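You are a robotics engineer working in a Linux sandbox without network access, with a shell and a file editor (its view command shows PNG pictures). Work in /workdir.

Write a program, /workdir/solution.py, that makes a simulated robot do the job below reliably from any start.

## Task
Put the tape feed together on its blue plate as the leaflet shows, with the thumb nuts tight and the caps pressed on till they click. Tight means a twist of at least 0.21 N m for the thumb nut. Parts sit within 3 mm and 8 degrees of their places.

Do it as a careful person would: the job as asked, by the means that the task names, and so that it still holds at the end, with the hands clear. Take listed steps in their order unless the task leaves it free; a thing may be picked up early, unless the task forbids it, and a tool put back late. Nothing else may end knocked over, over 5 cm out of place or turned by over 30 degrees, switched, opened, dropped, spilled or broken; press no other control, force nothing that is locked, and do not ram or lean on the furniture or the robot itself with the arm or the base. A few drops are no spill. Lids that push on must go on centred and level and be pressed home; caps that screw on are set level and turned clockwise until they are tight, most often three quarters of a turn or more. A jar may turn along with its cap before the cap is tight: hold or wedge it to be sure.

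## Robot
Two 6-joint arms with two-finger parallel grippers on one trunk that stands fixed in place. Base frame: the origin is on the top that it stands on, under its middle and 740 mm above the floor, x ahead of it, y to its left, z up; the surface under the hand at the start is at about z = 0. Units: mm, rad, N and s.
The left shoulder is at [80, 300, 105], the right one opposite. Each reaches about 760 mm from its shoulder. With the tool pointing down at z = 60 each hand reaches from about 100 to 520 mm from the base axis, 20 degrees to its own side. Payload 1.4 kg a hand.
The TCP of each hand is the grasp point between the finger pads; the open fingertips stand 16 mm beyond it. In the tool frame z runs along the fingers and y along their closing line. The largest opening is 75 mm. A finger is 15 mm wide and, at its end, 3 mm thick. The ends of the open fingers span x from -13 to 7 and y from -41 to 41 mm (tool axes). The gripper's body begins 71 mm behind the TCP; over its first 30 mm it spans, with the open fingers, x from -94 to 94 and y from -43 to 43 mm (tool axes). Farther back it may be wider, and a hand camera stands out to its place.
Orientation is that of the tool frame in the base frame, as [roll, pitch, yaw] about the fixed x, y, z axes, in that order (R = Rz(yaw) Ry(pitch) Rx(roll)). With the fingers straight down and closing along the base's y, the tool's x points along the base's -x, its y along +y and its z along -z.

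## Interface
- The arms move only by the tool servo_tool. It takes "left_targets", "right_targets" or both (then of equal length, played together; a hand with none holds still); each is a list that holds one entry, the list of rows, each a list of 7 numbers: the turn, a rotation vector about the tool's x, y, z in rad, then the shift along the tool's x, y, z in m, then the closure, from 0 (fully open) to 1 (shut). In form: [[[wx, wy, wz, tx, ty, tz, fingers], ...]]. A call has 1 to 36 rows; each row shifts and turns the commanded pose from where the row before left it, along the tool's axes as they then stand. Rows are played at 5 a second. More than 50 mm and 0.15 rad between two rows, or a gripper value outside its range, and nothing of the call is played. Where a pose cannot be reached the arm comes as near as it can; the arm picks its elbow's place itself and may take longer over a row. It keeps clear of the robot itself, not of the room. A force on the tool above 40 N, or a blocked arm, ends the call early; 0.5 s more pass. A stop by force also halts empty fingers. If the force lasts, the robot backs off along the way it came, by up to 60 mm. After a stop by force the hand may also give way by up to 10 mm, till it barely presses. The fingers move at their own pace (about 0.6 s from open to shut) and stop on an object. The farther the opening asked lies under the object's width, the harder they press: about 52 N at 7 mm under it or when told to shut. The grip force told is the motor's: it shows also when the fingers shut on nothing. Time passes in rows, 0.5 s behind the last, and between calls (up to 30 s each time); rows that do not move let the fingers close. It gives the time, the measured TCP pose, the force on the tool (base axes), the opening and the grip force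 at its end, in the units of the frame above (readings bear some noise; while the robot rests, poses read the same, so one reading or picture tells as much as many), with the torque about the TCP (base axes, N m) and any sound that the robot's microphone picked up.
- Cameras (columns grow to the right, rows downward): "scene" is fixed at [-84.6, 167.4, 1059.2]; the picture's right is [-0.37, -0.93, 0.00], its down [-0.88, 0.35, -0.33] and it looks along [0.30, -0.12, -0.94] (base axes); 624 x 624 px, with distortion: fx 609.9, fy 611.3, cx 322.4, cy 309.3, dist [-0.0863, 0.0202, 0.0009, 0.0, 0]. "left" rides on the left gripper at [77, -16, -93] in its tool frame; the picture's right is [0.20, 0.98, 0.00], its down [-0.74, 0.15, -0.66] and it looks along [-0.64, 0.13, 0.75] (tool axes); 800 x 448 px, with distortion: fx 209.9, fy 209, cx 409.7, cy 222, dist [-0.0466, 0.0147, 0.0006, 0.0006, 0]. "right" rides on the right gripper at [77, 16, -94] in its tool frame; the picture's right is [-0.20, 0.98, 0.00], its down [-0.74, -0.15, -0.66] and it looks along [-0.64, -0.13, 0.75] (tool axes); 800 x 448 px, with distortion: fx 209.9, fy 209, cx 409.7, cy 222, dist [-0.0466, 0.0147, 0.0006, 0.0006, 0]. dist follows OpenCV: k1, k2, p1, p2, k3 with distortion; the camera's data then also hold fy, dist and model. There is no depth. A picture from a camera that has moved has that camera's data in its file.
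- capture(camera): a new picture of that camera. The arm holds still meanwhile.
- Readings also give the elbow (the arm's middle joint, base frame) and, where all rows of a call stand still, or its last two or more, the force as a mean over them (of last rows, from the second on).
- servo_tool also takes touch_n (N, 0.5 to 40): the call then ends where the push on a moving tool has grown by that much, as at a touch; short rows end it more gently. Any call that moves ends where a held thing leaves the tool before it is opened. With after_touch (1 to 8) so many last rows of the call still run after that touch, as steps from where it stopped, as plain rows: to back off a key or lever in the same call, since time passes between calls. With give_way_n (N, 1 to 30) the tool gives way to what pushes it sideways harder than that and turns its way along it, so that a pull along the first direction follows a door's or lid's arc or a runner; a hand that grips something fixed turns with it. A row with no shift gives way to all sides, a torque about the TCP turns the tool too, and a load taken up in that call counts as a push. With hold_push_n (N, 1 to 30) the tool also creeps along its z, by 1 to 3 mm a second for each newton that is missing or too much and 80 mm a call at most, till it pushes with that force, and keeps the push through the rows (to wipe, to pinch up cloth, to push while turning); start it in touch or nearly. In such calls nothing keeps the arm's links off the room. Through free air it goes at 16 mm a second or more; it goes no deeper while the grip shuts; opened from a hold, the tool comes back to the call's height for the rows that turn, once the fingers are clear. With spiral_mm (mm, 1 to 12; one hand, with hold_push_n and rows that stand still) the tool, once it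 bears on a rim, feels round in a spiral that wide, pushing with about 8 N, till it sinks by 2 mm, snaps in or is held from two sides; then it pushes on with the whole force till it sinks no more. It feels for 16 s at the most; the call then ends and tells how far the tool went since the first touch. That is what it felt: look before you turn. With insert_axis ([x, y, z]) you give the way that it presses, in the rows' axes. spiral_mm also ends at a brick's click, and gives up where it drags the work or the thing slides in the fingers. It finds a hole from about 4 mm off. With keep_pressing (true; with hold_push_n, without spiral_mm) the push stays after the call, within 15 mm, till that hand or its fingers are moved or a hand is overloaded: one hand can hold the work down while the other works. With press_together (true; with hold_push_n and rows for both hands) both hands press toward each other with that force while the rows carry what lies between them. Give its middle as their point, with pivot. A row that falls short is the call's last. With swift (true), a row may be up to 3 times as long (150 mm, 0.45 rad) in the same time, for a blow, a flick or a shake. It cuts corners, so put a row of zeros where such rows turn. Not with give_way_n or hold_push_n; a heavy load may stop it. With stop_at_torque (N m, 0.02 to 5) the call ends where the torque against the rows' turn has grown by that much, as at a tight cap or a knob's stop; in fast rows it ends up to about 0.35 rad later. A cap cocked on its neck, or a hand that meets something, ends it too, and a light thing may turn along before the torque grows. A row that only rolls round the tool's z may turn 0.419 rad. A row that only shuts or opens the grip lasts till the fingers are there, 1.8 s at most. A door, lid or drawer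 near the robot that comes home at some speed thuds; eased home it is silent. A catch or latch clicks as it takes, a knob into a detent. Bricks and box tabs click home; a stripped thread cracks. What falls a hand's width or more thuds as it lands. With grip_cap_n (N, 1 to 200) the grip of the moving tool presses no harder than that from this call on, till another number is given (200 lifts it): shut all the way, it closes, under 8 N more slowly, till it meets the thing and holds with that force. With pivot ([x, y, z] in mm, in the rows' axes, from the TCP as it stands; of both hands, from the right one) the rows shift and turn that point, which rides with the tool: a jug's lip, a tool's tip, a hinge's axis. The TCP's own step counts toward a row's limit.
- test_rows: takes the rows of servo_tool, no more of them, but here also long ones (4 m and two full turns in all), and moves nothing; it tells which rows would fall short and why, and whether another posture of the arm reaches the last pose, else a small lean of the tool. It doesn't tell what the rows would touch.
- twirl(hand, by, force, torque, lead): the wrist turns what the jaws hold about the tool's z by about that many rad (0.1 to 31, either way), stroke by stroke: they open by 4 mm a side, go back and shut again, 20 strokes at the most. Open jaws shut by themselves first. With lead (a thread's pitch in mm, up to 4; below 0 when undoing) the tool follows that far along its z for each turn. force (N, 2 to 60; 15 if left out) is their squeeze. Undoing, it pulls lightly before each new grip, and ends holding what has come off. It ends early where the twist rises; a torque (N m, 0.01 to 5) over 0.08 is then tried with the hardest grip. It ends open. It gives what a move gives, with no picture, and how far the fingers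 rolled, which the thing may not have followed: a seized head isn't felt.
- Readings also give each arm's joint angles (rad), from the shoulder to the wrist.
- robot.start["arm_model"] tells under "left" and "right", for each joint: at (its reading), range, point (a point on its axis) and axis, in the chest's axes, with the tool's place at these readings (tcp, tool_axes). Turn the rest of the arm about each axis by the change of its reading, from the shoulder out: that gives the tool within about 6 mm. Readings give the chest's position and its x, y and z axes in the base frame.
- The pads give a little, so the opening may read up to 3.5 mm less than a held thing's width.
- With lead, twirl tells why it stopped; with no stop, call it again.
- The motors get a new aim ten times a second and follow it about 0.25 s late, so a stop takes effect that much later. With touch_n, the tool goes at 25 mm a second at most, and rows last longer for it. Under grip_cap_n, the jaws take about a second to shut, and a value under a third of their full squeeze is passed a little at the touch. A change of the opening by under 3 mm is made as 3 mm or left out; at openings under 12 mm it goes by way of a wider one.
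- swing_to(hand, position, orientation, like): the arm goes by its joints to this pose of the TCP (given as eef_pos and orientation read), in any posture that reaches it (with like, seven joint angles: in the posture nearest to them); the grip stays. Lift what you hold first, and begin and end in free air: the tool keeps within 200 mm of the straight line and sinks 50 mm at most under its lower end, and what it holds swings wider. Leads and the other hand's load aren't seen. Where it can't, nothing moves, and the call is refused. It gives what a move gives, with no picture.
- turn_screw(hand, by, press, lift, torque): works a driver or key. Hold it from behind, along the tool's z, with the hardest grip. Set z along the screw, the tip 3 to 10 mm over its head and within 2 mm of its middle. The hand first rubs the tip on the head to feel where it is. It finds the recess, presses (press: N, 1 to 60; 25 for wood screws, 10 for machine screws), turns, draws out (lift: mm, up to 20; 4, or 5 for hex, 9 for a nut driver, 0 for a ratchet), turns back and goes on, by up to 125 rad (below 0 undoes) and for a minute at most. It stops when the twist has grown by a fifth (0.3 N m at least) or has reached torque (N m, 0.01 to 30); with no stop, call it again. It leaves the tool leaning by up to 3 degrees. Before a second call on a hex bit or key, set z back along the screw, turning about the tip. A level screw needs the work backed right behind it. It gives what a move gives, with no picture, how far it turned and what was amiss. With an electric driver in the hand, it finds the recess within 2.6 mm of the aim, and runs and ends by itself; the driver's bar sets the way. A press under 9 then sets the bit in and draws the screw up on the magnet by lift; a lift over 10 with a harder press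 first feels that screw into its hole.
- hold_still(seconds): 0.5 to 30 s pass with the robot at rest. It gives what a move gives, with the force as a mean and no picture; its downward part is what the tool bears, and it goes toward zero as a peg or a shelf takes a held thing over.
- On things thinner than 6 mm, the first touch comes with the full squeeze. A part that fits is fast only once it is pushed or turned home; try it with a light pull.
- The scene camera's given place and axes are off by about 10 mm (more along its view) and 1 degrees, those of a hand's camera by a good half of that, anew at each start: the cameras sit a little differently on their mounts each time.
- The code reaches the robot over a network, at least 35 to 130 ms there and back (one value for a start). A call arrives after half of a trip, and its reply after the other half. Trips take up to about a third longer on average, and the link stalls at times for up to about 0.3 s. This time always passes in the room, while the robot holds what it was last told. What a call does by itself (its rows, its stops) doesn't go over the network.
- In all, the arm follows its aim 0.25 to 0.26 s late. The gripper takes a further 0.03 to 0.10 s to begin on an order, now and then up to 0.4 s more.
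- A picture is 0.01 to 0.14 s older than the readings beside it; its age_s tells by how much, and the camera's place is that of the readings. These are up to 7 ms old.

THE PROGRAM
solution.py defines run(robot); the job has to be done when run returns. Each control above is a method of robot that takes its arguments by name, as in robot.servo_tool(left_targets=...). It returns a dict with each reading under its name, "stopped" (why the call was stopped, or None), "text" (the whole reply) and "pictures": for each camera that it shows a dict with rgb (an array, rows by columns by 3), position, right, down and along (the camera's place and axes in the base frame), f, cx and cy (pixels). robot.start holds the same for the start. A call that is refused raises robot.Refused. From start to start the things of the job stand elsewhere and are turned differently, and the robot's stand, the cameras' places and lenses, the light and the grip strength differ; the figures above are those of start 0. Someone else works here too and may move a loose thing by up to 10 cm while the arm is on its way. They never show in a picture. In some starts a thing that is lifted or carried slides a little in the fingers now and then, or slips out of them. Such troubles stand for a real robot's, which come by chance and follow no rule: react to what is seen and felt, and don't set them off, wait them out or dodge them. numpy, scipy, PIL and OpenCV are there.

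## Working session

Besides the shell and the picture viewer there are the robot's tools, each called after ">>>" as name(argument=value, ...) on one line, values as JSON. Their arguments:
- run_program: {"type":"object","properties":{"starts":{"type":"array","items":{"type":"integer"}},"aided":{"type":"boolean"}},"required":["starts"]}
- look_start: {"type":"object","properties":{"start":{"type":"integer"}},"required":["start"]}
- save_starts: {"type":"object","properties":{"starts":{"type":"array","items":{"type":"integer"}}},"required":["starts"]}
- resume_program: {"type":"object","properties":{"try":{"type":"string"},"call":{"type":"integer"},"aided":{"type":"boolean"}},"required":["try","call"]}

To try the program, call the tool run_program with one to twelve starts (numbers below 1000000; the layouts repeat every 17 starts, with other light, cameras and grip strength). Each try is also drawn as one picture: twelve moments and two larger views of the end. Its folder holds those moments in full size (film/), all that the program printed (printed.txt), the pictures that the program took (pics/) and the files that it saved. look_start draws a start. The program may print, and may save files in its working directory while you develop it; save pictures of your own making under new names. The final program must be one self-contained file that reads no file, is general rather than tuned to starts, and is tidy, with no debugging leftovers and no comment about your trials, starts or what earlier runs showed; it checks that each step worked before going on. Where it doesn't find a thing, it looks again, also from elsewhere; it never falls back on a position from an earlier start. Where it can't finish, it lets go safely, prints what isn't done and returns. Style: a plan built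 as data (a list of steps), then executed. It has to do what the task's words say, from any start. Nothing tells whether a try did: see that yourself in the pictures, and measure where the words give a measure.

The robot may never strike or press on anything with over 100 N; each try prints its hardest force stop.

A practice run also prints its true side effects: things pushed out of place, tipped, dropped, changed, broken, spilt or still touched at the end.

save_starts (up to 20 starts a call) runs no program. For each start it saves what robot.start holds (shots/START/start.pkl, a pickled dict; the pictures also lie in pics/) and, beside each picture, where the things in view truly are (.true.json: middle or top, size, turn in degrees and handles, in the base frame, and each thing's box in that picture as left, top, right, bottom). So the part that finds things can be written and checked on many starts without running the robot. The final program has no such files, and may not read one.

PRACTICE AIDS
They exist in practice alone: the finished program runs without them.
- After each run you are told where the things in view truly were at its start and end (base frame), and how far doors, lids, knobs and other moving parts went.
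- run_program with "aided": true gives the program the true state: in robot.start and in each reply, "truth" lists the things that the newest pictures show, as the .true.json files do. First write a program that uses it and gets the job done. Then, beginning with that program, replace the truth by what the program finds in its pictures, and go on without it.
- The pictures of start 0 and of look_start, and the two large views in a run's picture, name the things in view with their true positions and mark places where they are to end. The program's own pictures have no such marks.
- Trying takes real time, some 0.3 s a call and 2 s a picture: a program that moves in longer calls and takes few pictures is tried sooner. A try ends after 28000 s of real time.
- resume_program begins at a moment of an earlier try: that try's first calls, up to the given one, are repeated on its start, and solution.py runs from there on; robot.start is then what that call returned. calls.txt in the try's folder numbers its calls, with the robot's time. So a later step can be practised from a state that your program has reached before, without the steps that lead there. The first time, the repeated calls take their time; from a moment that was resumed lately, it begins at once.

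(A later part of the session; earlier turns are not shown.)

```bash
cd /workdir && cat src/a_geometry.py src/b_kit.py src/c_vision.py
```

```text
"""Puts the tape feed together on its blue plate, in the order of the leaflet.

Lengths are in mm and angles in rad. Things are found by fitting their outlines to the pictures.
The plate, whose shape is known, serves to work out where each hand truly is.
"""
import itertools
from contextlib import suppress
from dataclasses import dataclass, field, replace
from functools import cache, cached_property

import cv2
import numpy as np

UP = np.array([0.0, 0.0, 1.0])
AMPLE = 20.0


# ---------------------------------------------------------------- poses and shapes

def turn(vector):
    """Rotation matrix of a rotation vector."""
    return cv2.Rodrigues(np.asarray(vector, float))[0]


def turn_vector(R):
    """Rotation vector of a rotation matrix."""
    axis = np.array([R[2, 1] - R[1, 2], R[0, 2] - R[2, 0], R[1, 0] - R[0, 1]]) / 2
    sine, cosine = np.linalg.norm(axis), (np.trace(R) - 1) / 2
    if cosine < -0.99:
        return cv2.Rodrigues(R)[0].ravel()
    return axis * (np.arctan2(sine, cosine) / sine if sine > 1e-9 else 1.0)


def turn_onto(a, b):
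    """The shortest rotation that takes the unit vector a to the unit vector b."""
    axis = np.cross(a, b)
    sine = np.linalg.norm(axis)
    return turn(axis / sine * np.arctan2(sine, a @ b)) if sine > 1e-9 else np.eye(3)


def wrap(angle, period=2 * np.pi):
    return (angle + period / 2) % period - period / 2


def unit(v):
    return v / np.maximum(np.linalg.norm(v, axis=-1, keepdims=True), 1e-9)


def heading(bearing):
    return np.array([np.cos(bearing), np.sin(bearing), 0.0])


def flat_gap(a, b):
    """Distance between two points as seen from above."""
    return float(np.hypot(a[0] - b[0], a[1] - b[1]))


class Pose:
    """A rigid placing: a @ b chains two of them, and pose(points) maps points."""

    def __init__(self, p=(0, 0, 0), R=None):
        self.p = np.array(p, float)
        self.R = np.eye(3) if R is None else R

    @staticmethod
    def upright(p, yaw=0.0):
        return Pose(p, turn(UP * yaw))

    def __call__(self, points):
        return np.asarray(points, float) @ self.R.T + self.p

    def __matmul__(self, other):
        return Pose(self(other.p), self.R @ other.R)

    @property
    def inverse(self):
        return Pose(-self.p @ self.R, self.R.T)

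    @property
    def yaw(self):
        return float(np.arctan2(-self.R[0, 1], self.R[1, 1]))

    @property
    def tilt(self):
        return float(np.arccos(np.clip(self.R[2, 2], -1, 1)))

    def shifted(self, by):
        return Pose(self.p + by, self.R)

    def nudged(self, twist):
        """Shifted by twist[:3] and turned by twist[3:] about its own origin, in the outer axes."""
        return Pose(self.p + twist[:3], turn(twist[3:]) @ self.R)

    def twist_to(self, other):
        return np.r_[other.p - self.p, turn_vector(other.R @ self.R.T)]


def segment(a, b, step):
    """Points and tangents along a straight edge."""
    a, b = np.array(a, float), np.array(b, float)
    count = max(1, int(np.linalg.norm(b - a) / step))
    points = a + (b - a) * ((np.arange(count) + 0.5) / count)[:, None]
    return points, np.tile(unit(b - a), (count, 1))


def circle(x, y, z, r, step):
    """Points and tangents round a level circle."""
    count = max(10, int(2 * np.pi * r / step))
    angle = np.arange(count) * 2 * np.pi / count
    c, s = np.cos(angle), np.sin(angle)
    return np.c_[x + r * c, y + r * s, np.full(count, z)], np.c_[-s, c, np.zeros(count)]


@dataclass(frozen=True)
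class Drum:
    """An upright cylinder."""
    r: float
    z0: float
    z1: float
    x: float = 0.0
    y: float = 0.0

    def distance(self, points):
        radial = np.hypot(points[:, 0] - self.x, points[:, 1] - self.y) - self.r
        axial = np.maximum(self.z0 - points[:, 2], points[:, 2] - self.z1)
        return np.hypot(np.maximum(radial, 0), np.maximum(axial, 0)) + np.minimum(np.maximum(radial, axial), 0)

    def cuts(self, eye, points, swell):
        """Which of the lines from the eye to the points pass through it."""
        o, d = eye[:2] - (self.x, self.y), points - eye + 1e-9
        a, b = (d[:, :2] ** 2).sum(1), d[:, :2] @ o
        square = b * b - a * (o @ o - (self.r + swell) ** 2)
        root = np.sqrt(np.maximum(square, 0))
        ends = (np.array([[self.z0 - swell], [self.z1 + swell]]) - eye[2]) / d[:, 2]
        enter = np.maximum(np.maximum((-b - root) / a, ends.min(0)), 0)
        leave = np.minimum(np.minimum((root - b) / a, ends.max(0)), 1)
        return (square > 0) & (enter < leave)

    def edges(self, eye, step):
        found = [circle(self.x, self.y, z, self.r, step) for z in (self.z0, self.z1)]
        away = flat_gap(eye, (self.x, self.y))
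        if away > self.r and self.z1 - self.z0 > 5:
            for sign in (-1, 1):
                angle = np.arctan2(eye[1] - self.y, eye[0] - self.x) + sign * np.arccos(self.r / away)
                x, y = self.x + self.r * np.cos(angle), self.y + self.r * np.sin(angle)
                found.append(segment((x, y, self.z0), (x, y, self.z1), step * 1.5))
        return found


class Dome(Drum):
    """Stands for a low dome, which shows edges only from the side."""

    def edges(self, eye, step):
        return super().edges(eye, step) if abs(unit(eye)[2]) < 0.3 else []


class Prism:
    """A convex solid between two level rectangles, each given as (x0, x1, y0, y1, z)."""

    def __init__(self, one, other):
        self.corners = np.array([[(x0, y0, z), (x1, y0, z), (x1, y1, z), (x0, y1, z)]
                                 for x0, x1, y0, y1, z in (one, other)], float)
        a, b = self.corners
        self.z1 = max(one[4], other[4])
        normals = np.vstack([np.cross(np.roll(a, -1, 0) - a, b - a), UP, UP])
        anchors = np.vstack([a, a[0], b[0]])
        inward = ((self.corners.mean((0, 1)) - anchors) * normals).sum(1) > 0
        self.normals = unit(np.where(inward[:, None], -normals, normals))
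        self.offsets = (self.normals * anchors).sum(1)

    def distance(self, points):
        return (points @ self.normals.T - self.offsets).max(1)

    def cuts(self, eye, points, swell):
        """Which of the lines from the eye to the points pass through it."""
        rate = (points - eye) @ self.normals.T + 1e-9
        meet = (self.offsets + swell - self.normals @ eye) / rate
        return np.where(rate < 0, meet, 0).max(1) < np.minimum(np.where(rate > 0, meet, 1).min(1), 1)

    def edges(self, eye, step):
        a, b = self.corners
        return [segment(p, q, step) for i in range(4)
                for p, q in ((a[i - 1], a[i]), (b[i - 1], b[i]), (a[i], b[i]))]


def block(x0, x1, y0, y1, z0, z1):
    return Prism((x0, x1, y0, y1, z0), (x0, x1, y0, y1, z1))


class Tipped:
    """A solid that has been tipped over into a pose."""
    z1 = np.inf

    def __init__(self, solid, pose):
        self.solid, self.pose, self.back = solid, pose, pose.inverse

    def distance(self, points):
        return self.solid.distance(self.back(points))

    def cuts(self, eye, points, swell):
        return self.solid.cuts(self.back(eye), self.back(points), swell)

    def edges(self, eye, step):
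        return [(self.pose(points), tangents @ self.back.R) for points, tangents in self.solid.edges(self.back(eye), step)]


@dataclass(eq=False)
class Shape:
    """Solids in their own frame, the colours they may show and the circles (x, y, z, r) drawn on them."""
    solids: list
    hues: str = 'black'
    marks: list = field(default_factory=list)

    @cached_property
    def points(self):
        return self.edges(np.zeros(3), 7)[0]

    @cached_property
    def bounds(self):
        return self.points.min(0), self.points.max(0)

    @cached_property
    def round(self):
        return all(isinstance(solid, Drum) and solid.x == solid.y == 0 for solid in self.solids)

    @property
    def height(self):
        return self.bounds[1][2]

    def cuts(self, eye, points, swell):
        return np.any([solid.cuts(eye, points, swell) for solid in self.solids], axis=0)

    def edges(self, eye, step):
        found = [edge for solid in self.solids for edge in solid.edges(eye, step)]
        found += [circle(*mark, step) for mark in self.marks]
        return np.vstack([edge[0] for edge in found]), np.vstack([edge[1] for edge in found])


@dataclass(eq=False)
class Body:
    """A shape that stands somewhere."""
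    shape: Shape
    pose: Pose

    @property
    def points(self):
        return self.pose(self.shape.points)

    @property
    def middle(self):
        return self.pose(UP * self.shape.height / 2)

    def gap(self, points, floor):
        """How near the nearest of the points comes to those of its solids that rise above the floor."""
        local, (low, high) = self.pose.inverse(points), self.shape.bounds
        local = local[((local > low - AMPLE) & (local < high + AMPLE)).all(1)]
        solids = [solid for solid in self.shape.solids if len(local) and self.pose.p[2] + solid.z1 > floor]
        return min([AMPLE] + [solid.distance(local).min() for solid in solids])

    def cuts(self, eye, points, swell):
        back = self.pose.inverse
        return self.shape.cuts(back(eye), back(points), swell)


# ---------------------------------------------------------------- the kit and the gripper

# Colours as (log red/green, log blue/green, log brightness) against the green top, each with its spread.
HUES = {
    'top': ((0.0, -0.01, -0.15), (0.05, 0.06, 0.6)),
    'blue': ((0.03, 0.30, 0.0), (0.04, 0.06, 0.6)),
    'steel': ((0.12, 0.20, 0.5), (0.03, 0.04, 0.35)),
    'black': ((0.12, 0.19, -0.85), (0.08, 0.09, 0.3)),
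    'white': ((0.15, 0.11, 0.6), (0.03, 0.035, 0.35)),
    'cream': ((0.2, -0.02, 0.55), (0.04, 0.06, 0.4)),
    'brass': ((0.3, -0.75, 0.3), (0.13, 0.28, 0.6)),
    'orange': ((0.78, -0.5, 0.4), (0.12, 0.16, 0.5)),
    'green': ((-0.52, -0.18, -0.3), (0.16, 0.08, 0.5)),
    'red': ((1.0, 0.05, 0.2), (0.25, 0.12, 0.5)),
}

DECK = 12.0
SPINDLE, NEAR_GUIDE, FAR_GUIDE = (15.2, 80.75), (-48.25, 18.2), (45.35, -12.0)
NEAR_AXLE, FAR_AXLE, PINS = (-27.1, -66.3), (27.3, -66.3), ((-19.2, -116.7), (19.2, -116.7))
PLATE = Shape([block(-74.9, 74.9, -130, 130, 0, DECK), block(-11.6, 11.6, 130, 152.4, 0, 4.2),
               block(-11.6, 11.6, -152.4, -130, 0, 4.2), Drum(3.8, DECK, 74.9, *SPINDLE)]
              + [Drum(r, DECK, z, *at) for at in (NEAR_GUIDE, FAR_GUIDE) for r, z in ((8.8, 19.9), (3.8, 53.5))]
              + [Drum(r, DECK, z, *at) for at in (NEAR_AXLE, FAR_AXLE) for r, z in ((6.4, 44.2), (3.8, 70.4))]
              + [Drum(2.8, DECK, 27, *at) for at in PINS], 'blue')
# The leaflet's face, and the room that it takes up together with its stand.
SHEET = Shape([Prism((0, 0.5, -211.5, 211.5, 5.5), (151, 151.5, -211.5, 211.5, 268))], 'cream white')
LEAFLET = Shape([Prism((-3, 200, -211.5, 211.5, 0), (151, 200, -211.5, 211.5, 268))])


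@dataclass(frozen=True)
class Grip:
    """A way to take a part: its width there, the fingertips' height, the hand's turn and how far short of the middle.

    With a skew or a slant the fingers come down that far off square, and turn the part as they shut.
    spare is how much wider than the part they are opened.
    """
    width: float
    tips: float
    yaw: float = 0.0
    back: float = 0.0
    skew: float = 0.0
    slant: float = 0.0
    spare: float = 24.0

    @property
    def twist(self):
        """How the part moves as the fingers shut."""
        point = self.tips * UP - self.back * heading(self.yaw)
        return Pose(point, turn(self.skew * UP) @ turn(self.slant * heading(self.yaw))) @ Pose(-point)


@dataclass(eq=False)
class Kind(Shape):
    """A kind of part, with the origin in the middle of its foot. One that lies on its side knows its upright kind.

    Its ends are solids that show only when it lies on its side.
    """
    name: str = ''
    grips: list = field(default_factory=list)
    soft: bool = False
    upright: 'Kind' = None
    ends: tuple = ()

    @cached_property
    def period(self):
        """The turn after which a part that is not round looks the same again."""
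        return np.pi if abs(self.points[:, 0].mean()) < 0.2 else 2 * np.pi

    @property
    def makeshifts(self):
        """Grips that do for getting a part out of a tight or far place."""
        tight, reach = replace(self.grips[0], spare=12), self.bounds[1][0] - 9
        if self.round or self.upright:
            return [tight] + [replace(tight, tips=tight.tips + 1.5 + tight.width / 12, slant=way * 0.22) for way in (-1, 1)]
        return [tight] + [replace(self.grips[0], back=min(reach, 25), skew=way * 0.33, slant=way * 0.22 * (tight.tips > 6))
                          for way in (0, -1, 1)]

    @cached_property
    def on_its_side(self):
        """This kind as it lies when it has tipped over about its last grip's closing line, with its top toward x."""
        grip = self.grips[-1]
        R = turn([0, np.pi / 2, 0]) @ turn(-grip.yaw * UP)
        pose = Pose((-min(self.height / 2, 12), 0, -(self.points @ R[2]).min()), R)
        return Kind([Tipped(solid, pose) for solid in (*self.solids, *self.ends)], self.hues, [], self.name + ' on its side',
                    [Grip(grip.width, pose.p[2] - 7, yaw) for yaw in (0, np.pi)], self.soft, self)


WASHER = Kind([Drum(20.05, 0, 8)], 'red', [(0, 0, 8, 4.5)], 'brake washer', [Grip(40, 1.5)], soft=True)
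PLATTER = Kind([Drum(38.9, 1.8, 2.4), Drum(11.75, 2.4, 23)], 'steel white', [(0, 0, 23, 4.5)], 'platter', [Grip(24, 7)])
REEL = Kind([Drum(29, 0, 19)], 'cream white', [(0, 0, 19, 15.6)], 'reel', [Grip(57.5, 4)])
KEEPER = Kind([Drum(35, 0, 3), Drum(11.8, 3, 16)], 'black', [(0, 0, 16, 4.5)], 'keeper', [Grip(23.5, 5.5)])
BUSH = Kind([Drum(11.9, 0, 10)], 'brass', [(0, 0, 10, 7.1)], 'bush', [Grip(24, 2)])
DRIVE_ROLLER, PINCH_ROLLER = (Kind([Drum(25.6, 0, 22)], hue, [(0, 0, 22, 13.7), (0, 0, 22, 7.1)], name, [Grip(51, 5)])
                              for hue, name in (('green', 'drive roller'), ('orange', 'pinch roller')))
BRIDGE = Kind([block(-43.8, 43.8, -13, 13, 9.4, 10)], 'steel white', [(x, 0, 10, 4.6) for x in (-27.1, 27.1)],
              'bridge', [Grip(26, 2)])
GUIDE_ROLLER = Kind([Drum(16, 0, 2), Drum(12, 2, 22), Drum(16, 22, 24)], 'white cream steel', [(0, 0, 24, 4.5)],
                    'guide roller', [Grip(32, 1)])
TAPE_GUIDE = Kind([block(-28.2, 28.2, -9, 9, 0, 20), block(-11, -2.3, -9, 9, 20, 40), block(2.3, 11, -9, 9, 20, 40)],
                  'brass', [(x, 0, 20, 3.6) for x in (-19.2, 19.2)], 'tape guide', [Grip(18, 8), Grip(56.4, 5, np.pi / 2)])
NUT = Kind([Drum(7, 0, 4.8), Drum(13.5, 4.8, 15)], 'brass', [(0, 0, 15, 4.15)], 'thumb nut', [Grip(27.5, 5)])
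CAP = Kind([Drum(8.95, 0, 12.9)], 'red', [], 'cap', [Grip(17.7, 2)], ends=(Drum(4.2, 0, 0), Dome(5, 12.9, 15.4)))
KINDS = (WASHER, PLATTER, REEL, KEEPER, BUSH, DRIVE_ROLLER, PINCH_ROLLER, BRIDGE, GUIDE_ROLLER, TAPE_GUIDE, NUT, CAP)

# A finger in the tool frame, from its tip up: z, x of its far edge, y of its inner and outer face.
FINGER_LEVELS = ((16, -4.2, 0.1, 2.56), (0, -18.5, 0.16, 5.45), (-11.7, -29.1, 0.94, 7.54),
< truncated lines 371-438 >
...elf, logs):
        x, y = np.meshgrid(np.arange(60.0, 560, 8), np.arange(-480.0, 360, 8))
        pixels = self.project(np.stack([x, y, 0 * x], -1))
        top = sample(logs, pixels)[self.shows(pixels)]
        if len(top) < 50:
            top = logs[::8, ::8].reshape(-1, 3)
        green = top[:, 1] - (top[:, 0] + top[:, 2]) / 2
        logs = logs - np.median(top[green > np.percentile(green, 85) - 0.07], axis=0)
        red, green, blue = cv2.split(logs)
        traits = red - green, blue - green, np.maximum(np.maximum(red, green), blue)
        best, hues = np.full(red.shape, 16, np.float32), np.full(red.shape, -1, np.int8)
        for index, (means, spreads) in enumerate(HUES.values()):
            gap = sum(((trait - mean) / spread) ** 2 for trait, mean, spread in zip(traits, means, spreads))
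            hues[gap < best] = index
            best = np.minimum(best, gap)
        return hues

    def mask(self, hues):
        return np.isin(self.hues, [list(HUES).index(hue) for hue in hues.split()]).astype(np.float32)

    def from_above(self, hues, points):
        """How much of these colours the picture shows at each of a grid of points."""
        pixels = self.project(points)
        return sample(self.mask(hues), pixels) * self.shows(pixels)

    def blobs(self, hues):
        """The convex outlines of the patches of these colours."""
        mask = cv2.morphologyEx(self.mask(hues).astype(np.uint8), cv2.MORPH_OPEN, np.ones((2, 2), np.uint8))
        rims = cv2.findContours(mask, cv2.RETR_EXTERNAL, cv2.CHAIN_APPROX_SIMPLE)[0]
        hulls = [cv2.convexHull(rim).astype(np.float32) - 0.5 for rim in rims]
        return [hull for hull in hulls if cv2.contourArea(hull) > 20]

    def hull(self, body):
        return cv2.convexHull(self.project(body.points).astype(np.float32))

    def project(self, points):
        local = (points - self.pose.p) @ self.pose.R
        x, y = (np.clip(local[..., i] / np.maximum(local[..., 2], 1e-3), -4, 4) for i in (0, 1))
        k1, k2, p1, p2, k3 = self.distortion
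        r2 = x * x + y * y
        gain = 1 + r2 * (k1 + r2 * (k2 + r2 * k3))
        bent = np.stack([x * gain + 2 * p1 * x * y + p2 * (r2 + 2 * x * x),
                         y * gain + p1 * (r2 + 2 * y * y) + 2 * p2 * x * y], -1)
        return np.where(local[..., 2:] > 1, bent * self.focal + self.centre, -1e4)

    def on_level(self, pixels, z):
        """Where the lines of sight of these pixels meet the level z; not a number where they never do."""
        matrix = np.array([[self.focal[0], 0, self.centre[0]], [0, self.focal[1], self.centre[1]], [0, 0, 1]])
        flat = cv2.undistortPointsIter(np.asarray(pixels, float).reshape(-1, 1, 2), matrix, self.distortion,
                                       None, None, (cv2.TERM_CRITERIA_COUNT, 30, 0))[:, 0]
        rays = np.c_[flat, np.ones(len(flat))] @ self.pose.R.T
        return self.pose.p + rays * ((z - self.pose.p[2]) / np.where(rays[:, 2] < -0.05, rays[:, 2], np.nan))[:, None]

    def grain(self, point):
        """How many mm a pixel spans at that point."""
        return float(np.linalg.norm(point - self.pose.p) / self.focal[0])

    def shows(self, pixels, margin=3):
        return ((pixels > margin) & (pixels < self.size - 1 - margin)).all(-1)


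class Outline:
    """Points on those edges of a body that a shot should show, each with the direction across its edge.

    On the silhouette that direction points outward.
    """

    def __init__(self, shot, body, screens):
        shape, eye = body.shape, body.pose.inverse(shot.pose.p)
        pixel = np.linalg.norm(eye) / shot.focal[0]
        points, tangents = shape.edges(eye, 1.6 * pixel)
        world = body.pose(points)
        pixels = shot.project(world)
        keep = shot.shows(pixels, 4) & ~shape.cuts(eye, points, -0.25)
        self.expected = int(keep.sum())
        for screen in screens:
            keep &= ~screen.cuts(shot.pose.p, world + 4 * unit(shot.pose.p - world), pixel)
        self.points, self.pixels, world = points[keep], pixels[keep], world[keep]
        across = unit(np.cross(tangents[keep], self.points - eye)) * pixel
        hits = [shape.cuts(eye, eye + 3 * (self.points + by * across - eye), 0) for by in (0.2, -0.2, 2.5, -2.5)]
        self.rim = hits[0] != hits[1]
        across[hits[0] & self.rim] *= -1
        along = shot.project(world + 0.1 * tangents[keep] @ body.pose.R.T) - self.pixels
        self.weights = np.minimum(np.linalg.norm(along, axis=1) * 10 * pixel, 1) * (self.rim | (hits[2] & hits[3]))
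        self.normals = unit(along[:, ::-1] * (-1, 1))
        outward = shot.project(body.pose(self.points + across)) - self.pixels
        self.normals[(outward * self.normals).sum(1) < 0] *= -1

    def profiles(self, image, steps):
        lines = self.pixels[:, None] + self.normals[:, None] * steps[:, None]
        sideways = (self.normals[:, ::-1] * (-0.8, 0.8))[:, None]
        return (sample(image, lines - sideways) + sample(image, lines) + sample(image, lines + sideways)) / 3

    def colour_steps(self, mask, reach):
        """How far out from each silhouette point the body's colour ends, and how clearly."""
        steps = np.arange(-reach - 3.0, reach + 3.5)
        sums = np.cumsum(np.pad(self.profiles(mask, steps), ((0, 0), (1, 0))), axis=1)
        drops = (sums[:, 3:-4] - sums[:, :-7] - sums[:, 7:] + sums[:, 4:-3]) / 3
        best = (drops - 0.3 * np.abs(steps[3:-3]) / reach).argmax(1)
        return steps[3:-3][best], self.rim * (drops[np.arange(len(best)), best] > 0.5)

    def sharp_steps(self, tone, reach):
        """How far across from each point the picture has an edge, to a fraction of a pixel, and how clearly."""
        steps = np.arange(-reach - 1.75, reach + 2, 0.5)
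        lines = self.profiles(tone, steps)
        slopes = np.linalg.norm(lines[:, 3:] - lines[:, :-3], axis=2)
        middles, rows = steps[:-3] + 0.75, np.arange(len(lines))
        peaks = (slopes[:, 2:-2] >= slopes[:, 1:-3]) & (slopes[:, 2:-2] >= slopes[:, 3:-1])
        score = peaks * slopes[:, 2:-2] * np.exp(-(middles[2:-2] / reach) ** 2 * 1.5)
        best = score.argmax(1) + 2
        before, peak, after = (slopes[rows, best + i] for i in (-2, 0, 2))
        offsets = middles[best] + np.clip(0.5 * (after - before) / np.maximum(2 * peak - before - after, 1e-6), -0.6, 0.6)
        contrast = peak / (np.linalg.norm(lines[rows, best + 1] + lines[rows, best + 2], axis=1) / 2 + 0.06)
        return offsets, peaks.any(1) * np.clip((contrast - 0.06) / 0.12, 0, 1)


@dataclass
class Fit:
    """A pose that was fitted to a picture, and how well the picture bears it out."""
    pose: Pose
    information: np.ndarray
    support: float = 0.0
    colour: float = 0.0
    share: float = 0.0
    detail: float = 0.0


def fit_body(shot, body, prior, screens=(), coarse=(5,), fine=(2.5, 1.5, 1.5), start=None, select=None):
    """Moves a body till its edges lie on those in the picture: by its colour first, then finely.

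    coarse and fine tell how many pixels to search in each round. The prior holds the body to where it was given,
    and select may rule out points of its shape.
    """
    pose, mask = start or body.pose, shot.mask(body.shape.hues)
    if body.shape.round:
        spin = np.r_[0, 0, 0, body.pose.R[:, 2]]
        prior = prior + 1e8 * np.outer(spin, spin)
    for stage, reach in enumerate((*coarse, *fine)):
        outline = Outline(shot, Body(body.shape, pose), screens)
        if len(outline.points) < 8:
            return Fit(body.pose, np.zeros((6, 6)))
        wanted = outline.weights * (select(outline.points) if select else 1)
        sides = outline.profiles(mask, np.array([-3.0, -2, 2, 3]))
        coloured = sides[:, :2].max(1) > sides[:, 2:].min(1) + 0.3
        if stage < len(coarse):
            offsets, trust = outline.colour_steps(mask, reach)
        else:
            offsets, trust = outline.sharp_steps(shot.tone, reach)
            trust = trust * np.where(outline.rim & ~coloured, 0.15, 1)
        targets, swell = outline.pixels + outline.normals * offsets[:, None], 0.0
        for _ in range(4):
            world = pose(outline.points)
            pixels = shot.project(world)
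            misses = ((targets - pixels) * outline.normals).sum(1) - swell * outline.rim
            rates = ((shot.project(world[:, None] + 0.01 * np.eye(3)) - pixels[:, None]) * outline.normals[:, None]).sum(2) * 100
            rates = np.c_[rates, np.cross(world - pose.p, rates), outline.rim]
            weights = wanted * trust / ((reach / 4) ** 2 + misses ** 2) / 3
            seen = rates.T @ (rates * weights[:, None])
            firmness = 1 / 0.12 ** 2 + 2 * seen[6, 6]
            seen[6, 6] += firmness
            pull = rates.T @ (weights * misses) + np.r_[prior @ pose.twist_to(body.pose), -swell * firmness]
            step = np.linalg.solve(seen + np.pad(prior, (0, 1)), pull)
            pose, swell = pose.nudged(step[:6]), swell + step[6]
    borne = (np.abs(misses) < max(0.75, 0.75 / shot.grain(pose.p))) & (trust > 0.02)
    return Fit(pose, seen[:6, :6] - np.outer(seen[:6, 6], seen[6, :6]) / seen[6, 6],
               support=float(wanted @ borne / max(wanted.sum(), 1e-6)),
               colour=float(wanted @ (outline.rim & coloured) / max(wanted @ outline.rim, 1e-6)),
               share=len(outline.points) / max(outline.expected, 1),
               detail=float(wanted @ (borne & ~outline.rim) / max(wanted.sum(), 1e-6)))


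def best_fit(shot, body, prior, screens=(), reach=8, start=None):
    """The better of two fits: one that goes by the body's colour first, and one by edges alone."""
    coarse = [by for by in (reach, reach / 2, reach / 5) if by > 4]
    fits = (fit_body(shot, body, prior, screens, coarse, start=start),
            fit_body(shot, body, prior, screens, (), (5, 3, 2, 1.5, 1.5), start))
    return max(fits, key=lambda fit: fit.support + 0.4 * fit.colour)


def camera_doubt(shot, body, shift, spin):
    """The prior for a body whose pose is known, in a picture whose camera is known only to within these spreads."""
    lever = carry(shot.pose.p - body.pose.p)
    return lever.T @ stiffness(shift, spin) @ lever


def find_plate(shot):
    """The plate's rough pose in a view from above, or None."""
    x, y = np.meshgrid(np.arange(0.0, 700, 2), np.arange(-600.0, 600, 2))
    grid = np.stack([x, y, np.full_like(x, DECK)], -1)
    blue = (cv2.blur(shot.from_above('blue', grid), (5, 5)) > 0.5).astype(np.uint8)
    blue = cv2.morphologyEx(blue, cv2.MORPH_OPEN, np.ones((7, 7), np.uint8))
    count, labels = cv2.connectedComponents(blue)
    found = []
    for label in range(1, count):
        middle, (a, b), angle = cv2.minAreaRect(grid[labels == label][:, :2].astype(np.float32))
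        misfit = abs(min(a, b) - 150) + abs(max(a, b) - 260)
        if misfit < 50:
            found.append((misfit, Pose.upright((*middle, 0), wrap(np.radians(angle + 90 * (a > b)), np.pi))))
    return min(found, key=lambda entry: entry[0])[1] if found else None


def find_leaflet(views):
    """The leaflet's pose, or None, from shots and their screens that are given in the plate's frame."""
    behind = np.mgrid[80:330:3, -420:420:3, 0:1][..., 0].T.astype(float)
    bare, paper = (sum(shot.from_above(hues, behind) for shot, _ in views) for hues in ('top', SHEET.hues))
    margin = cv2.morphologyEx((paper > 2 * bare + 2).astype(np.uint8), cv2.MORPH_OPEN, np.ones((40, 2), np.uint8))
    if not margin.any():
        return None
    x, y, _ = behind[margin > 0].T
    y = y[x < x.min() + 30]
    pose, prior = Pose((x.min() - 12, (y.min() + y.max()) / 2, 0)), stiffness([6, 10, 0.05], [3e-4, 3e-4, 0.03])
    for shot, screens in views:
        fit = fit_body(shot, Body(SHEET, pose), prior, screens, (16, 8, 4), select=lambda points: points[:, 2] < 150)
        if fit.support > 0.6:
            pose, prior = fit.pose, prior + fit.information / 100
    return pose


def overlap(one, other):
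    """How much of the area of two convex outlines they share."""
    areas = cv2.contourArea(one), cv2.contourArea(other)
    shared = min(cv2.intersectConvexConvex(one, other)[0], *areas)
    return shared / max(sum(areas) - shared, 1e-6)


def centroid(hull):
    moments = cv2.moments(hull)
    return np.array([moments['m10'], moments['m01']]) / moments['m00']


@dataclass(eq=False)
class Part(Body):
    """A loose part, how well a picture bore it out, how many mm a pixel spanned, and how much of it is inner detail."""
    score: float = 0.0
    grain: float = np.inf
    detail: float = 0.0


def match_part(shot, guess, screens, reach=5):
    """The part fitted to the picture near where it is guessed to stand."""
    fit = best_fit(shot, guess, stiffness([15, 15, 1.5], [0.004, 0.004, 0.2]), screens, reach)
    outline = Outline(shot, Body(guess.shape, fit.pose), screens) if fit.share > 0.4 else None
    if outline is None or not outline.rim.any():
        return Part(guess.shape, guess.pose)
    alone = outline.profiles(shot.mask('top blue'), np.array([3.0]))[outline.rim].mean()
    score = fit.support * fit.colour * min(1, alone / 0.6) * min(1, fit.share / 0.85)
    return Part(guess.shape, fit.pose, score, shot.grain(fit.pose.p), fit.detail)


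def guess_parts(shot, kind, plate, screens, grain):
    """Where patches of its colour and size hint at a part of this kind that stands on the top or on the plate."""
    for blob in shot.blobs(kind.hues):
        level = DECK * (plate.gap(shot.on_level(centroid(blob), DECK + kind.height / 2) * (1, 1, 0), 0) <= 0)
        middle = shot.on_level(centroid(blob), level + kind.height / 2)
        if not shot.grain(middle) < grain or any(screen.cuts(shot.pose.p, middle, 0)[0] for screen in screens):
            continue
        guesses = [Body(kind, Pose.upright((*middle[0, :2], level), yaw))
                   for yaw in ([0] if kind.round else np.arange(0, kind.period, np.pi / 12))]
        for guess in guesses:
            guess.pose.p += (middle - shot.on_level(centroid(shot.hull(guess)), middle[0, 2]))[0]
        likeness = np.array([overlap(blob, shot.hull(guess)) for guess in guesses])
        likeness *= likeness >= np.maximum(np.roll(likeness, 1), np.roll(likeness, -1))
        yield from (guesses[i] for i in np.argsort(-likeness)[:4 if kind.upright else 1] if likeness[i] > 0.4)


def find_parts(shot, kinds, plate, screens, grain, expected):
    """The loose parts that a picture shows, as far off as a pixel spans less than the grain."""
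    matches = [match_part(shot, part, screens, 20) for part in expected]
    matches += [match_part(shot, guess, screens) for kind in kinds for guess in guess_parts(shot, kind, plate, screens, grain)]
    found = []
    for part in sorted(matches, key=lambda part: -part.score * (1 + part.detail / 2)):
        if part.score > 0.4 and all(flat_gap(part.middle, other.middle) > 17 for other in found):
            found.append(part)
    return found
```

```bash
cd /workdir && kill 7302 7313 7314; sed -n 100,140p src/b_kit.py; sed -n 1,45p src/c_vision.py; cat src/d_model.py
```

```text
                  'brass', [(x, 0, 20, 3.6) for x in (-19.2, 19.2)], 'tape guide', [Grip(18, 8), Grip(56.4, 5, np.pi / 2)])
NUT = Kind([Drum(7, 0, 4.8), Drum(13.5, 4.8, 15)], 'brass', [(0, 0, 15, 4.15)], 'thumb nut', [Grip(27.5, 5)])
CAP = Kind([Drum(8.95, 0, 12.9)], 'red', [], 'cap', [Grip(17.7, 2)], ends=(Drum(4.2, 0, 0), Dome(5, 12.9, 15.4)))
KINDS = (WASHER, PLATTER, REEL, KEEPER, BUSH, DRIVE_ROLLER, PINCH_ROLLER, BRIDGE, GUIDE_ROLLER, TAPE_GUIDE, NUT, CAP)

# A finger in the tool frame, from its tip up: z, x of its far edge, y of its inner and outer face.
FINGER_LEVELS = ((16, -4.2, 0.1, 2.56), (0, -18.5, 0.16, 5.45), (-11.7, -29.1, 0.94, 7.54),
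                 (-32, -47.3, 2.17, 15.97), (-54, -75, 3.3, 25.1), (-71, -94, 3.3, 25.1))
FINGER_FRONT, FINGER_TIP, WIDEST = 7.0, 16.0, 75.0


def fingers(opening):
    """Both fingers in the tool frame."""
    def section(level, sign):
        z, far, inner, outer = level
        return far, FINGER_FRONT, sign * (opening / 2 + inner), sign * (opening / 2 + outer), z
    return Shape([Prism(section(a, sign), section(b, sign))
                  for sign in (-1, 1) for a, b in zip(FINGER_LEVELS, FINGER_LEVELS[1:])])


@cache
def gripper_points(opening, outward):
    """Points on the fingers, body, camera and wrist of the left (outward 1) or right gripper, in the tool frame."""
    levels, points = np.array(FINGER_LEVELS[::-1]), []
    for z in (16, 12, 7, 1, -6, -13, -21, -30, -39, -48, -58):
        far, inner, outer = (np.interp(z, levels[:, 0], levels[:, i]) for i in (1, 2, 3))
        points += [(x, sign * (opening / 2 + y), z) for x in np.linspace(far, FINGER_FRONT, int((19 - far) / 7))
                   for y in (inner, outer) for sign in (-1, 1)]
    half = max(44, opening / 2 + 26)
    points += itertools.product(range(-96, 17, 14), np.linspace(-half, half, 9), [-70])
    points += itertools.product((-96, -40, 16), (-half, 0, half), [-85])
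    points += itertools.product((66, 81, 96), np.array([0, 16, 32]) * -outward, (-82, -100, -116))
    points += [(x, -12 * outward, -95) for x in (25, 38, 52)]
    return np.vstack([points] + [circle(-42, 0, z, 34, 20)[0] for z in (-105, -135, -170, -210)])


# ---------------------------------------------------------------- pictures

def camera_pose(picture):
    """The camera's pose as the picture tells it."""
    u, _, v = np.linalg.svd(np.array([picture['right'], picture['down'], picture['along']], float).T)
    return Pose(picture['position'], u @ v)


def stiffness(shift, spin):
    """Information matrix of a pose that is known to within these spreads (one, or one per axis)."""
    return np.diag(1 / np.r_[np.broadcast_to(shift, 3), np.broadcast_to(spin, 3)] ** 2)


def carry(lever):
    """Takes a twist about one point to the same motion as a twist about a point that lies a lever away."""
    matrix = np.eye(6)
    matrix[:3, 3:] = np.cross(np.eye(3), lever).T
    return matrix


def sample(image, pixels):
    pixels = pixels.astype(np.float32)
    return cv2.remap(image, pixels[..., 0], pixels[..., 1], cv2.INTER_LINEAR, borderMode=cv2.BORDER_REPLICATE)


class Shot:
    """A picture, where it was taken from, and which colour each pixel shows."""

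    def __init__(self, picture, pose):
        self.pose = pose
        self.focal = np.array([picture['f'], picture.get('fy', picture['f'])], float)
        self.centre = np.array([picture['cx'], picture['cy']], float)
        self.distortion = np.r_[np.array(picture.get('dist', []), float), np.zeros(5)][:5]
        rgb = np.asarray(picture['rgb'], np.float32)
        self.size = np.array(rgb.shape[1::-1])
        self.tone = (rgb / 255) ** 1.6
        self.hues = self._classify(np.log(cv2.GaussianBlur(rgb, (0, 0), 0.7) + 3))

    def _classify(self, logs):
        x, y = np.meshgrid(np.arange(60.0, 560, 8), np.arange(-480.0, 360, 8))
        pixels = self.project(np.stack([x, y, 0 * x], -1))
        top = sample(logs, pixels)[self.shows(pixels)]
        if len(top) < 50:
            top = logs[::8, ::8].reshape(-1, 3)
        green = top[:, 1] - (top[:, 0] + top[:, 2]) / 2
# ---------------------------------------------------------------- where the hands truly are

SIDES = ('left', 'right')
JOINTS = [0, 1, 3, 4, 5, 6]


def read_pose(reply, side):
    roll, pitch, yaw = reply[side + '_orientation']
    return Pose(reply[side + '_eef_pos'], turn([0, 0, yaw]) @ turn([0, pitch, 0]) @ turn([roll, 0, 0]))


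class Chain:
    """The joints of an arm, as its readings have them."""

    def __init__(self, start, side):
        model, chest = start['arm_model'][side], np.array(start['chest position'], float)
        axes = np.array(start['chest axes'], float)
        self.home, self.limits = np.array(model['at'])[JOINTS], np.array(model['range'])[JOINTS]
        self.points = np.array(model['point'])[JOINTS] @ axes + chest
        self.axes = unit(np.array(model['axis'])[JOINTS] @ axes)
        u, _, v = np.linalg.svd((np.array(model['tool_axes']) @ axes).T)
        self.tool = Pose(np.array(model['tcp']) @ axes + chest, u @ v)

    def forward(self, angles):
        """The tool's pose, and the twist that each joint gives it."""
        R, shift, axes, points = np.eye(3), np.zeros(3), [], []
        for axis, point, angle in zip(self.axes, self.points, angles - self.home):
            axes.append(R @ axis)
            points.append(R @ point + shift)
            R = R @ turn(axis * angle)
            shift = points[-1] - R @ point
        pose, axes = Pose(shift, R) @ self.tool, np.array(axes)
        return pose, np.vstack([np.cross(axes, pose.p - np.array(points)).T, axes.T])

    def bearing(self, point):
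        return float(np.arctan2(*(point - self.points[0])[1::-1]))

    def solve(self, pose, angles=None):
        """Joint angles for a pose, or None."""
        if angles is None:
            angles, bearing = self.home.copy(), self.bearing(pose.p)
            angles[0] = bearing * self.axes[0, 2]
            angles[5] = wrap(pose.yaw - bearing) * np.sign(self.axes[5, 2])
        scale = np.array([1, 1, 1, 200, 200, 200.0])
        for _ in range(25):
            at, twists = self.forward(angles)
            miss, twists = at.twist_to(pose) * scale, twists * scale[:, None]
            if miss @ miss < 1e-3:
                return angles
            step = np.linalg.solve(twists.T @ twists + 10 * np.eye(6), twists.T @ miss)
            angles = angles + step / max(1, np.abs(step).max() / 0.5)
        return None

    def slack(self, angles):
        """How far the nearest joint is from its end, or the elbow from being stretched."""
        ends = np.minimum(angles - self.limits[:, 0], self.limits[:, 1] - angles)
        return float(min(ends.min(), angles[2] - 0.45))


class Calibration:
    """The errors of both arms' joints and camera mounts, and the plate's pose, fitted to all views so far.

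    Per arm the unknowns are six joint offsets, the sag of four joints and the twist of the camera's mount.
    Then come the height and lean of the robot's stand, and the plate's shift and turn.
    """
    ARM = np.r_[0.015, 0.015, 0.02, 0.05, 0.05, 0.05, [0.012] * 4, [5.0] * 3, [0.008] * 3]
    SPREADS = np.r_[ARM, ARM, 3, 0.02, 0.02, 40, 40, 0.05]
    PLAY = stiffness(0.45, 0.0028)

    def __init__(self, start, plate):
        self.chains = {side: Chain(start, side) for side in SIDES}
        self.mounts = {side: read_pose(start, side).inverse @ camera_pose(start['pictures'][side]) for side in SIDES}
        self.first_plate, self.values, self.views = plate, np.zeros(len(self.SPREADS)), []

    def _own(self, side):
        return SIDES.index(side) * len(self.ARM) + np.arange(len(self.ARM))

    @property
    def plate(self):
        x, y, yaw = self.values[-3:]
        return self.first_plate.nudged(np.array([x, y, 0, 0, 0, yaw]))

    @property
    def stand(self):
        """The robot as it truly stands on the top."""
        return Pose().nudged(np.r_[0, 0, self.values[-6:-3], 0])

    def mount(self, side):
        """The camera in the tool frame."""
        return self.mounts[side].nudged(self.values[self._own(side)[10:]])

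    def errors(self, side, angles):
        """True less read joint angles."""
        own, twists = self.values[self._own(side)], self.chains[side].forward(angles)[1]
        return own[:6] - np.r_[0, own[6:10] * twists[2, 1:5] / 300, 0]

    def forward(self, side, angles):
        """The true pose of a tool at these joint readings."""
        return self.stand @ self.chains[side].forward(angles + self.errors(side, angles))[0]

    def tool(self, side, read, angles):
        """The true pose of a tool that is read as given."""
        return self.forward(side, angles) @ self.chains[side].forward(angles)[0].inverse @ read

    def add(self, side, fit, camera, reading=None):
        """Takes in a fit of the plate (with the arm's reading) or of the fingers, made for that camera pose."""
        local = np.kron(np.eye(2), camera.R.T)
        self.views.append((side, camera.inverse @ fit.pose, local @ fit.information @ local.T, reading))
        for _ in range(2):
            total, pull = np.diag(1 / self.SPREADS ** 2), -self.values / self.SPREADS ** 2
            for view in self.views:
                miss, rates, weight = self._compare(*view)
                weight = weight / (1 + miss @ weight @ miss / 25)
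                total += rates.T @ weight @ rates
                pull += rates.T @ weight @ miss
            self.values = self.values + np.linalg.solve(total, pull)

    def _compare(self, side, seen, information, reading):
        """The twist from the expected to the seen camera pose, its rates with the unknowns, and its weight."""
        own, rates = self._own(side), np.zeros((6, len(self.values)))
        tool, target = (self.tool(side, *reading), self.plate) if reading else (Pose(), Pose())
        camera = tool @ self.mount(side)
        rates[:, own[10:]] = np.kron(np.eye(2), tool.R)
        axes, to_target = np.kron(np.eye(2), camera.R), carry(target.p - camera.p)
        weight = to_target.T @ axes @ information @ axes.T @ to_target
        play = stiffness(0.1, 0.001)
        if reading:
            twists = self.chains[side].forward(reading[1])[1]
            rates[:, own[:6]] = carry(camera.p - tool.p) @ twists
            rates[:, own[6:10]] = -rates[:, own[1:5]] * twists[2, 1:5] / 300
            rates[:, -6:-3] = carry(camera.p)[:, 2:5]
            rates[:, -3:] = -carry(camera.p - target.p)[:, [0, 1, 5]]
            play = self.PLAY
        weight = weight - weight @ np.linalg.solve(weight + play, weight)
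        return camera.twist_to(target @ seen.inverse), rates, weight
```

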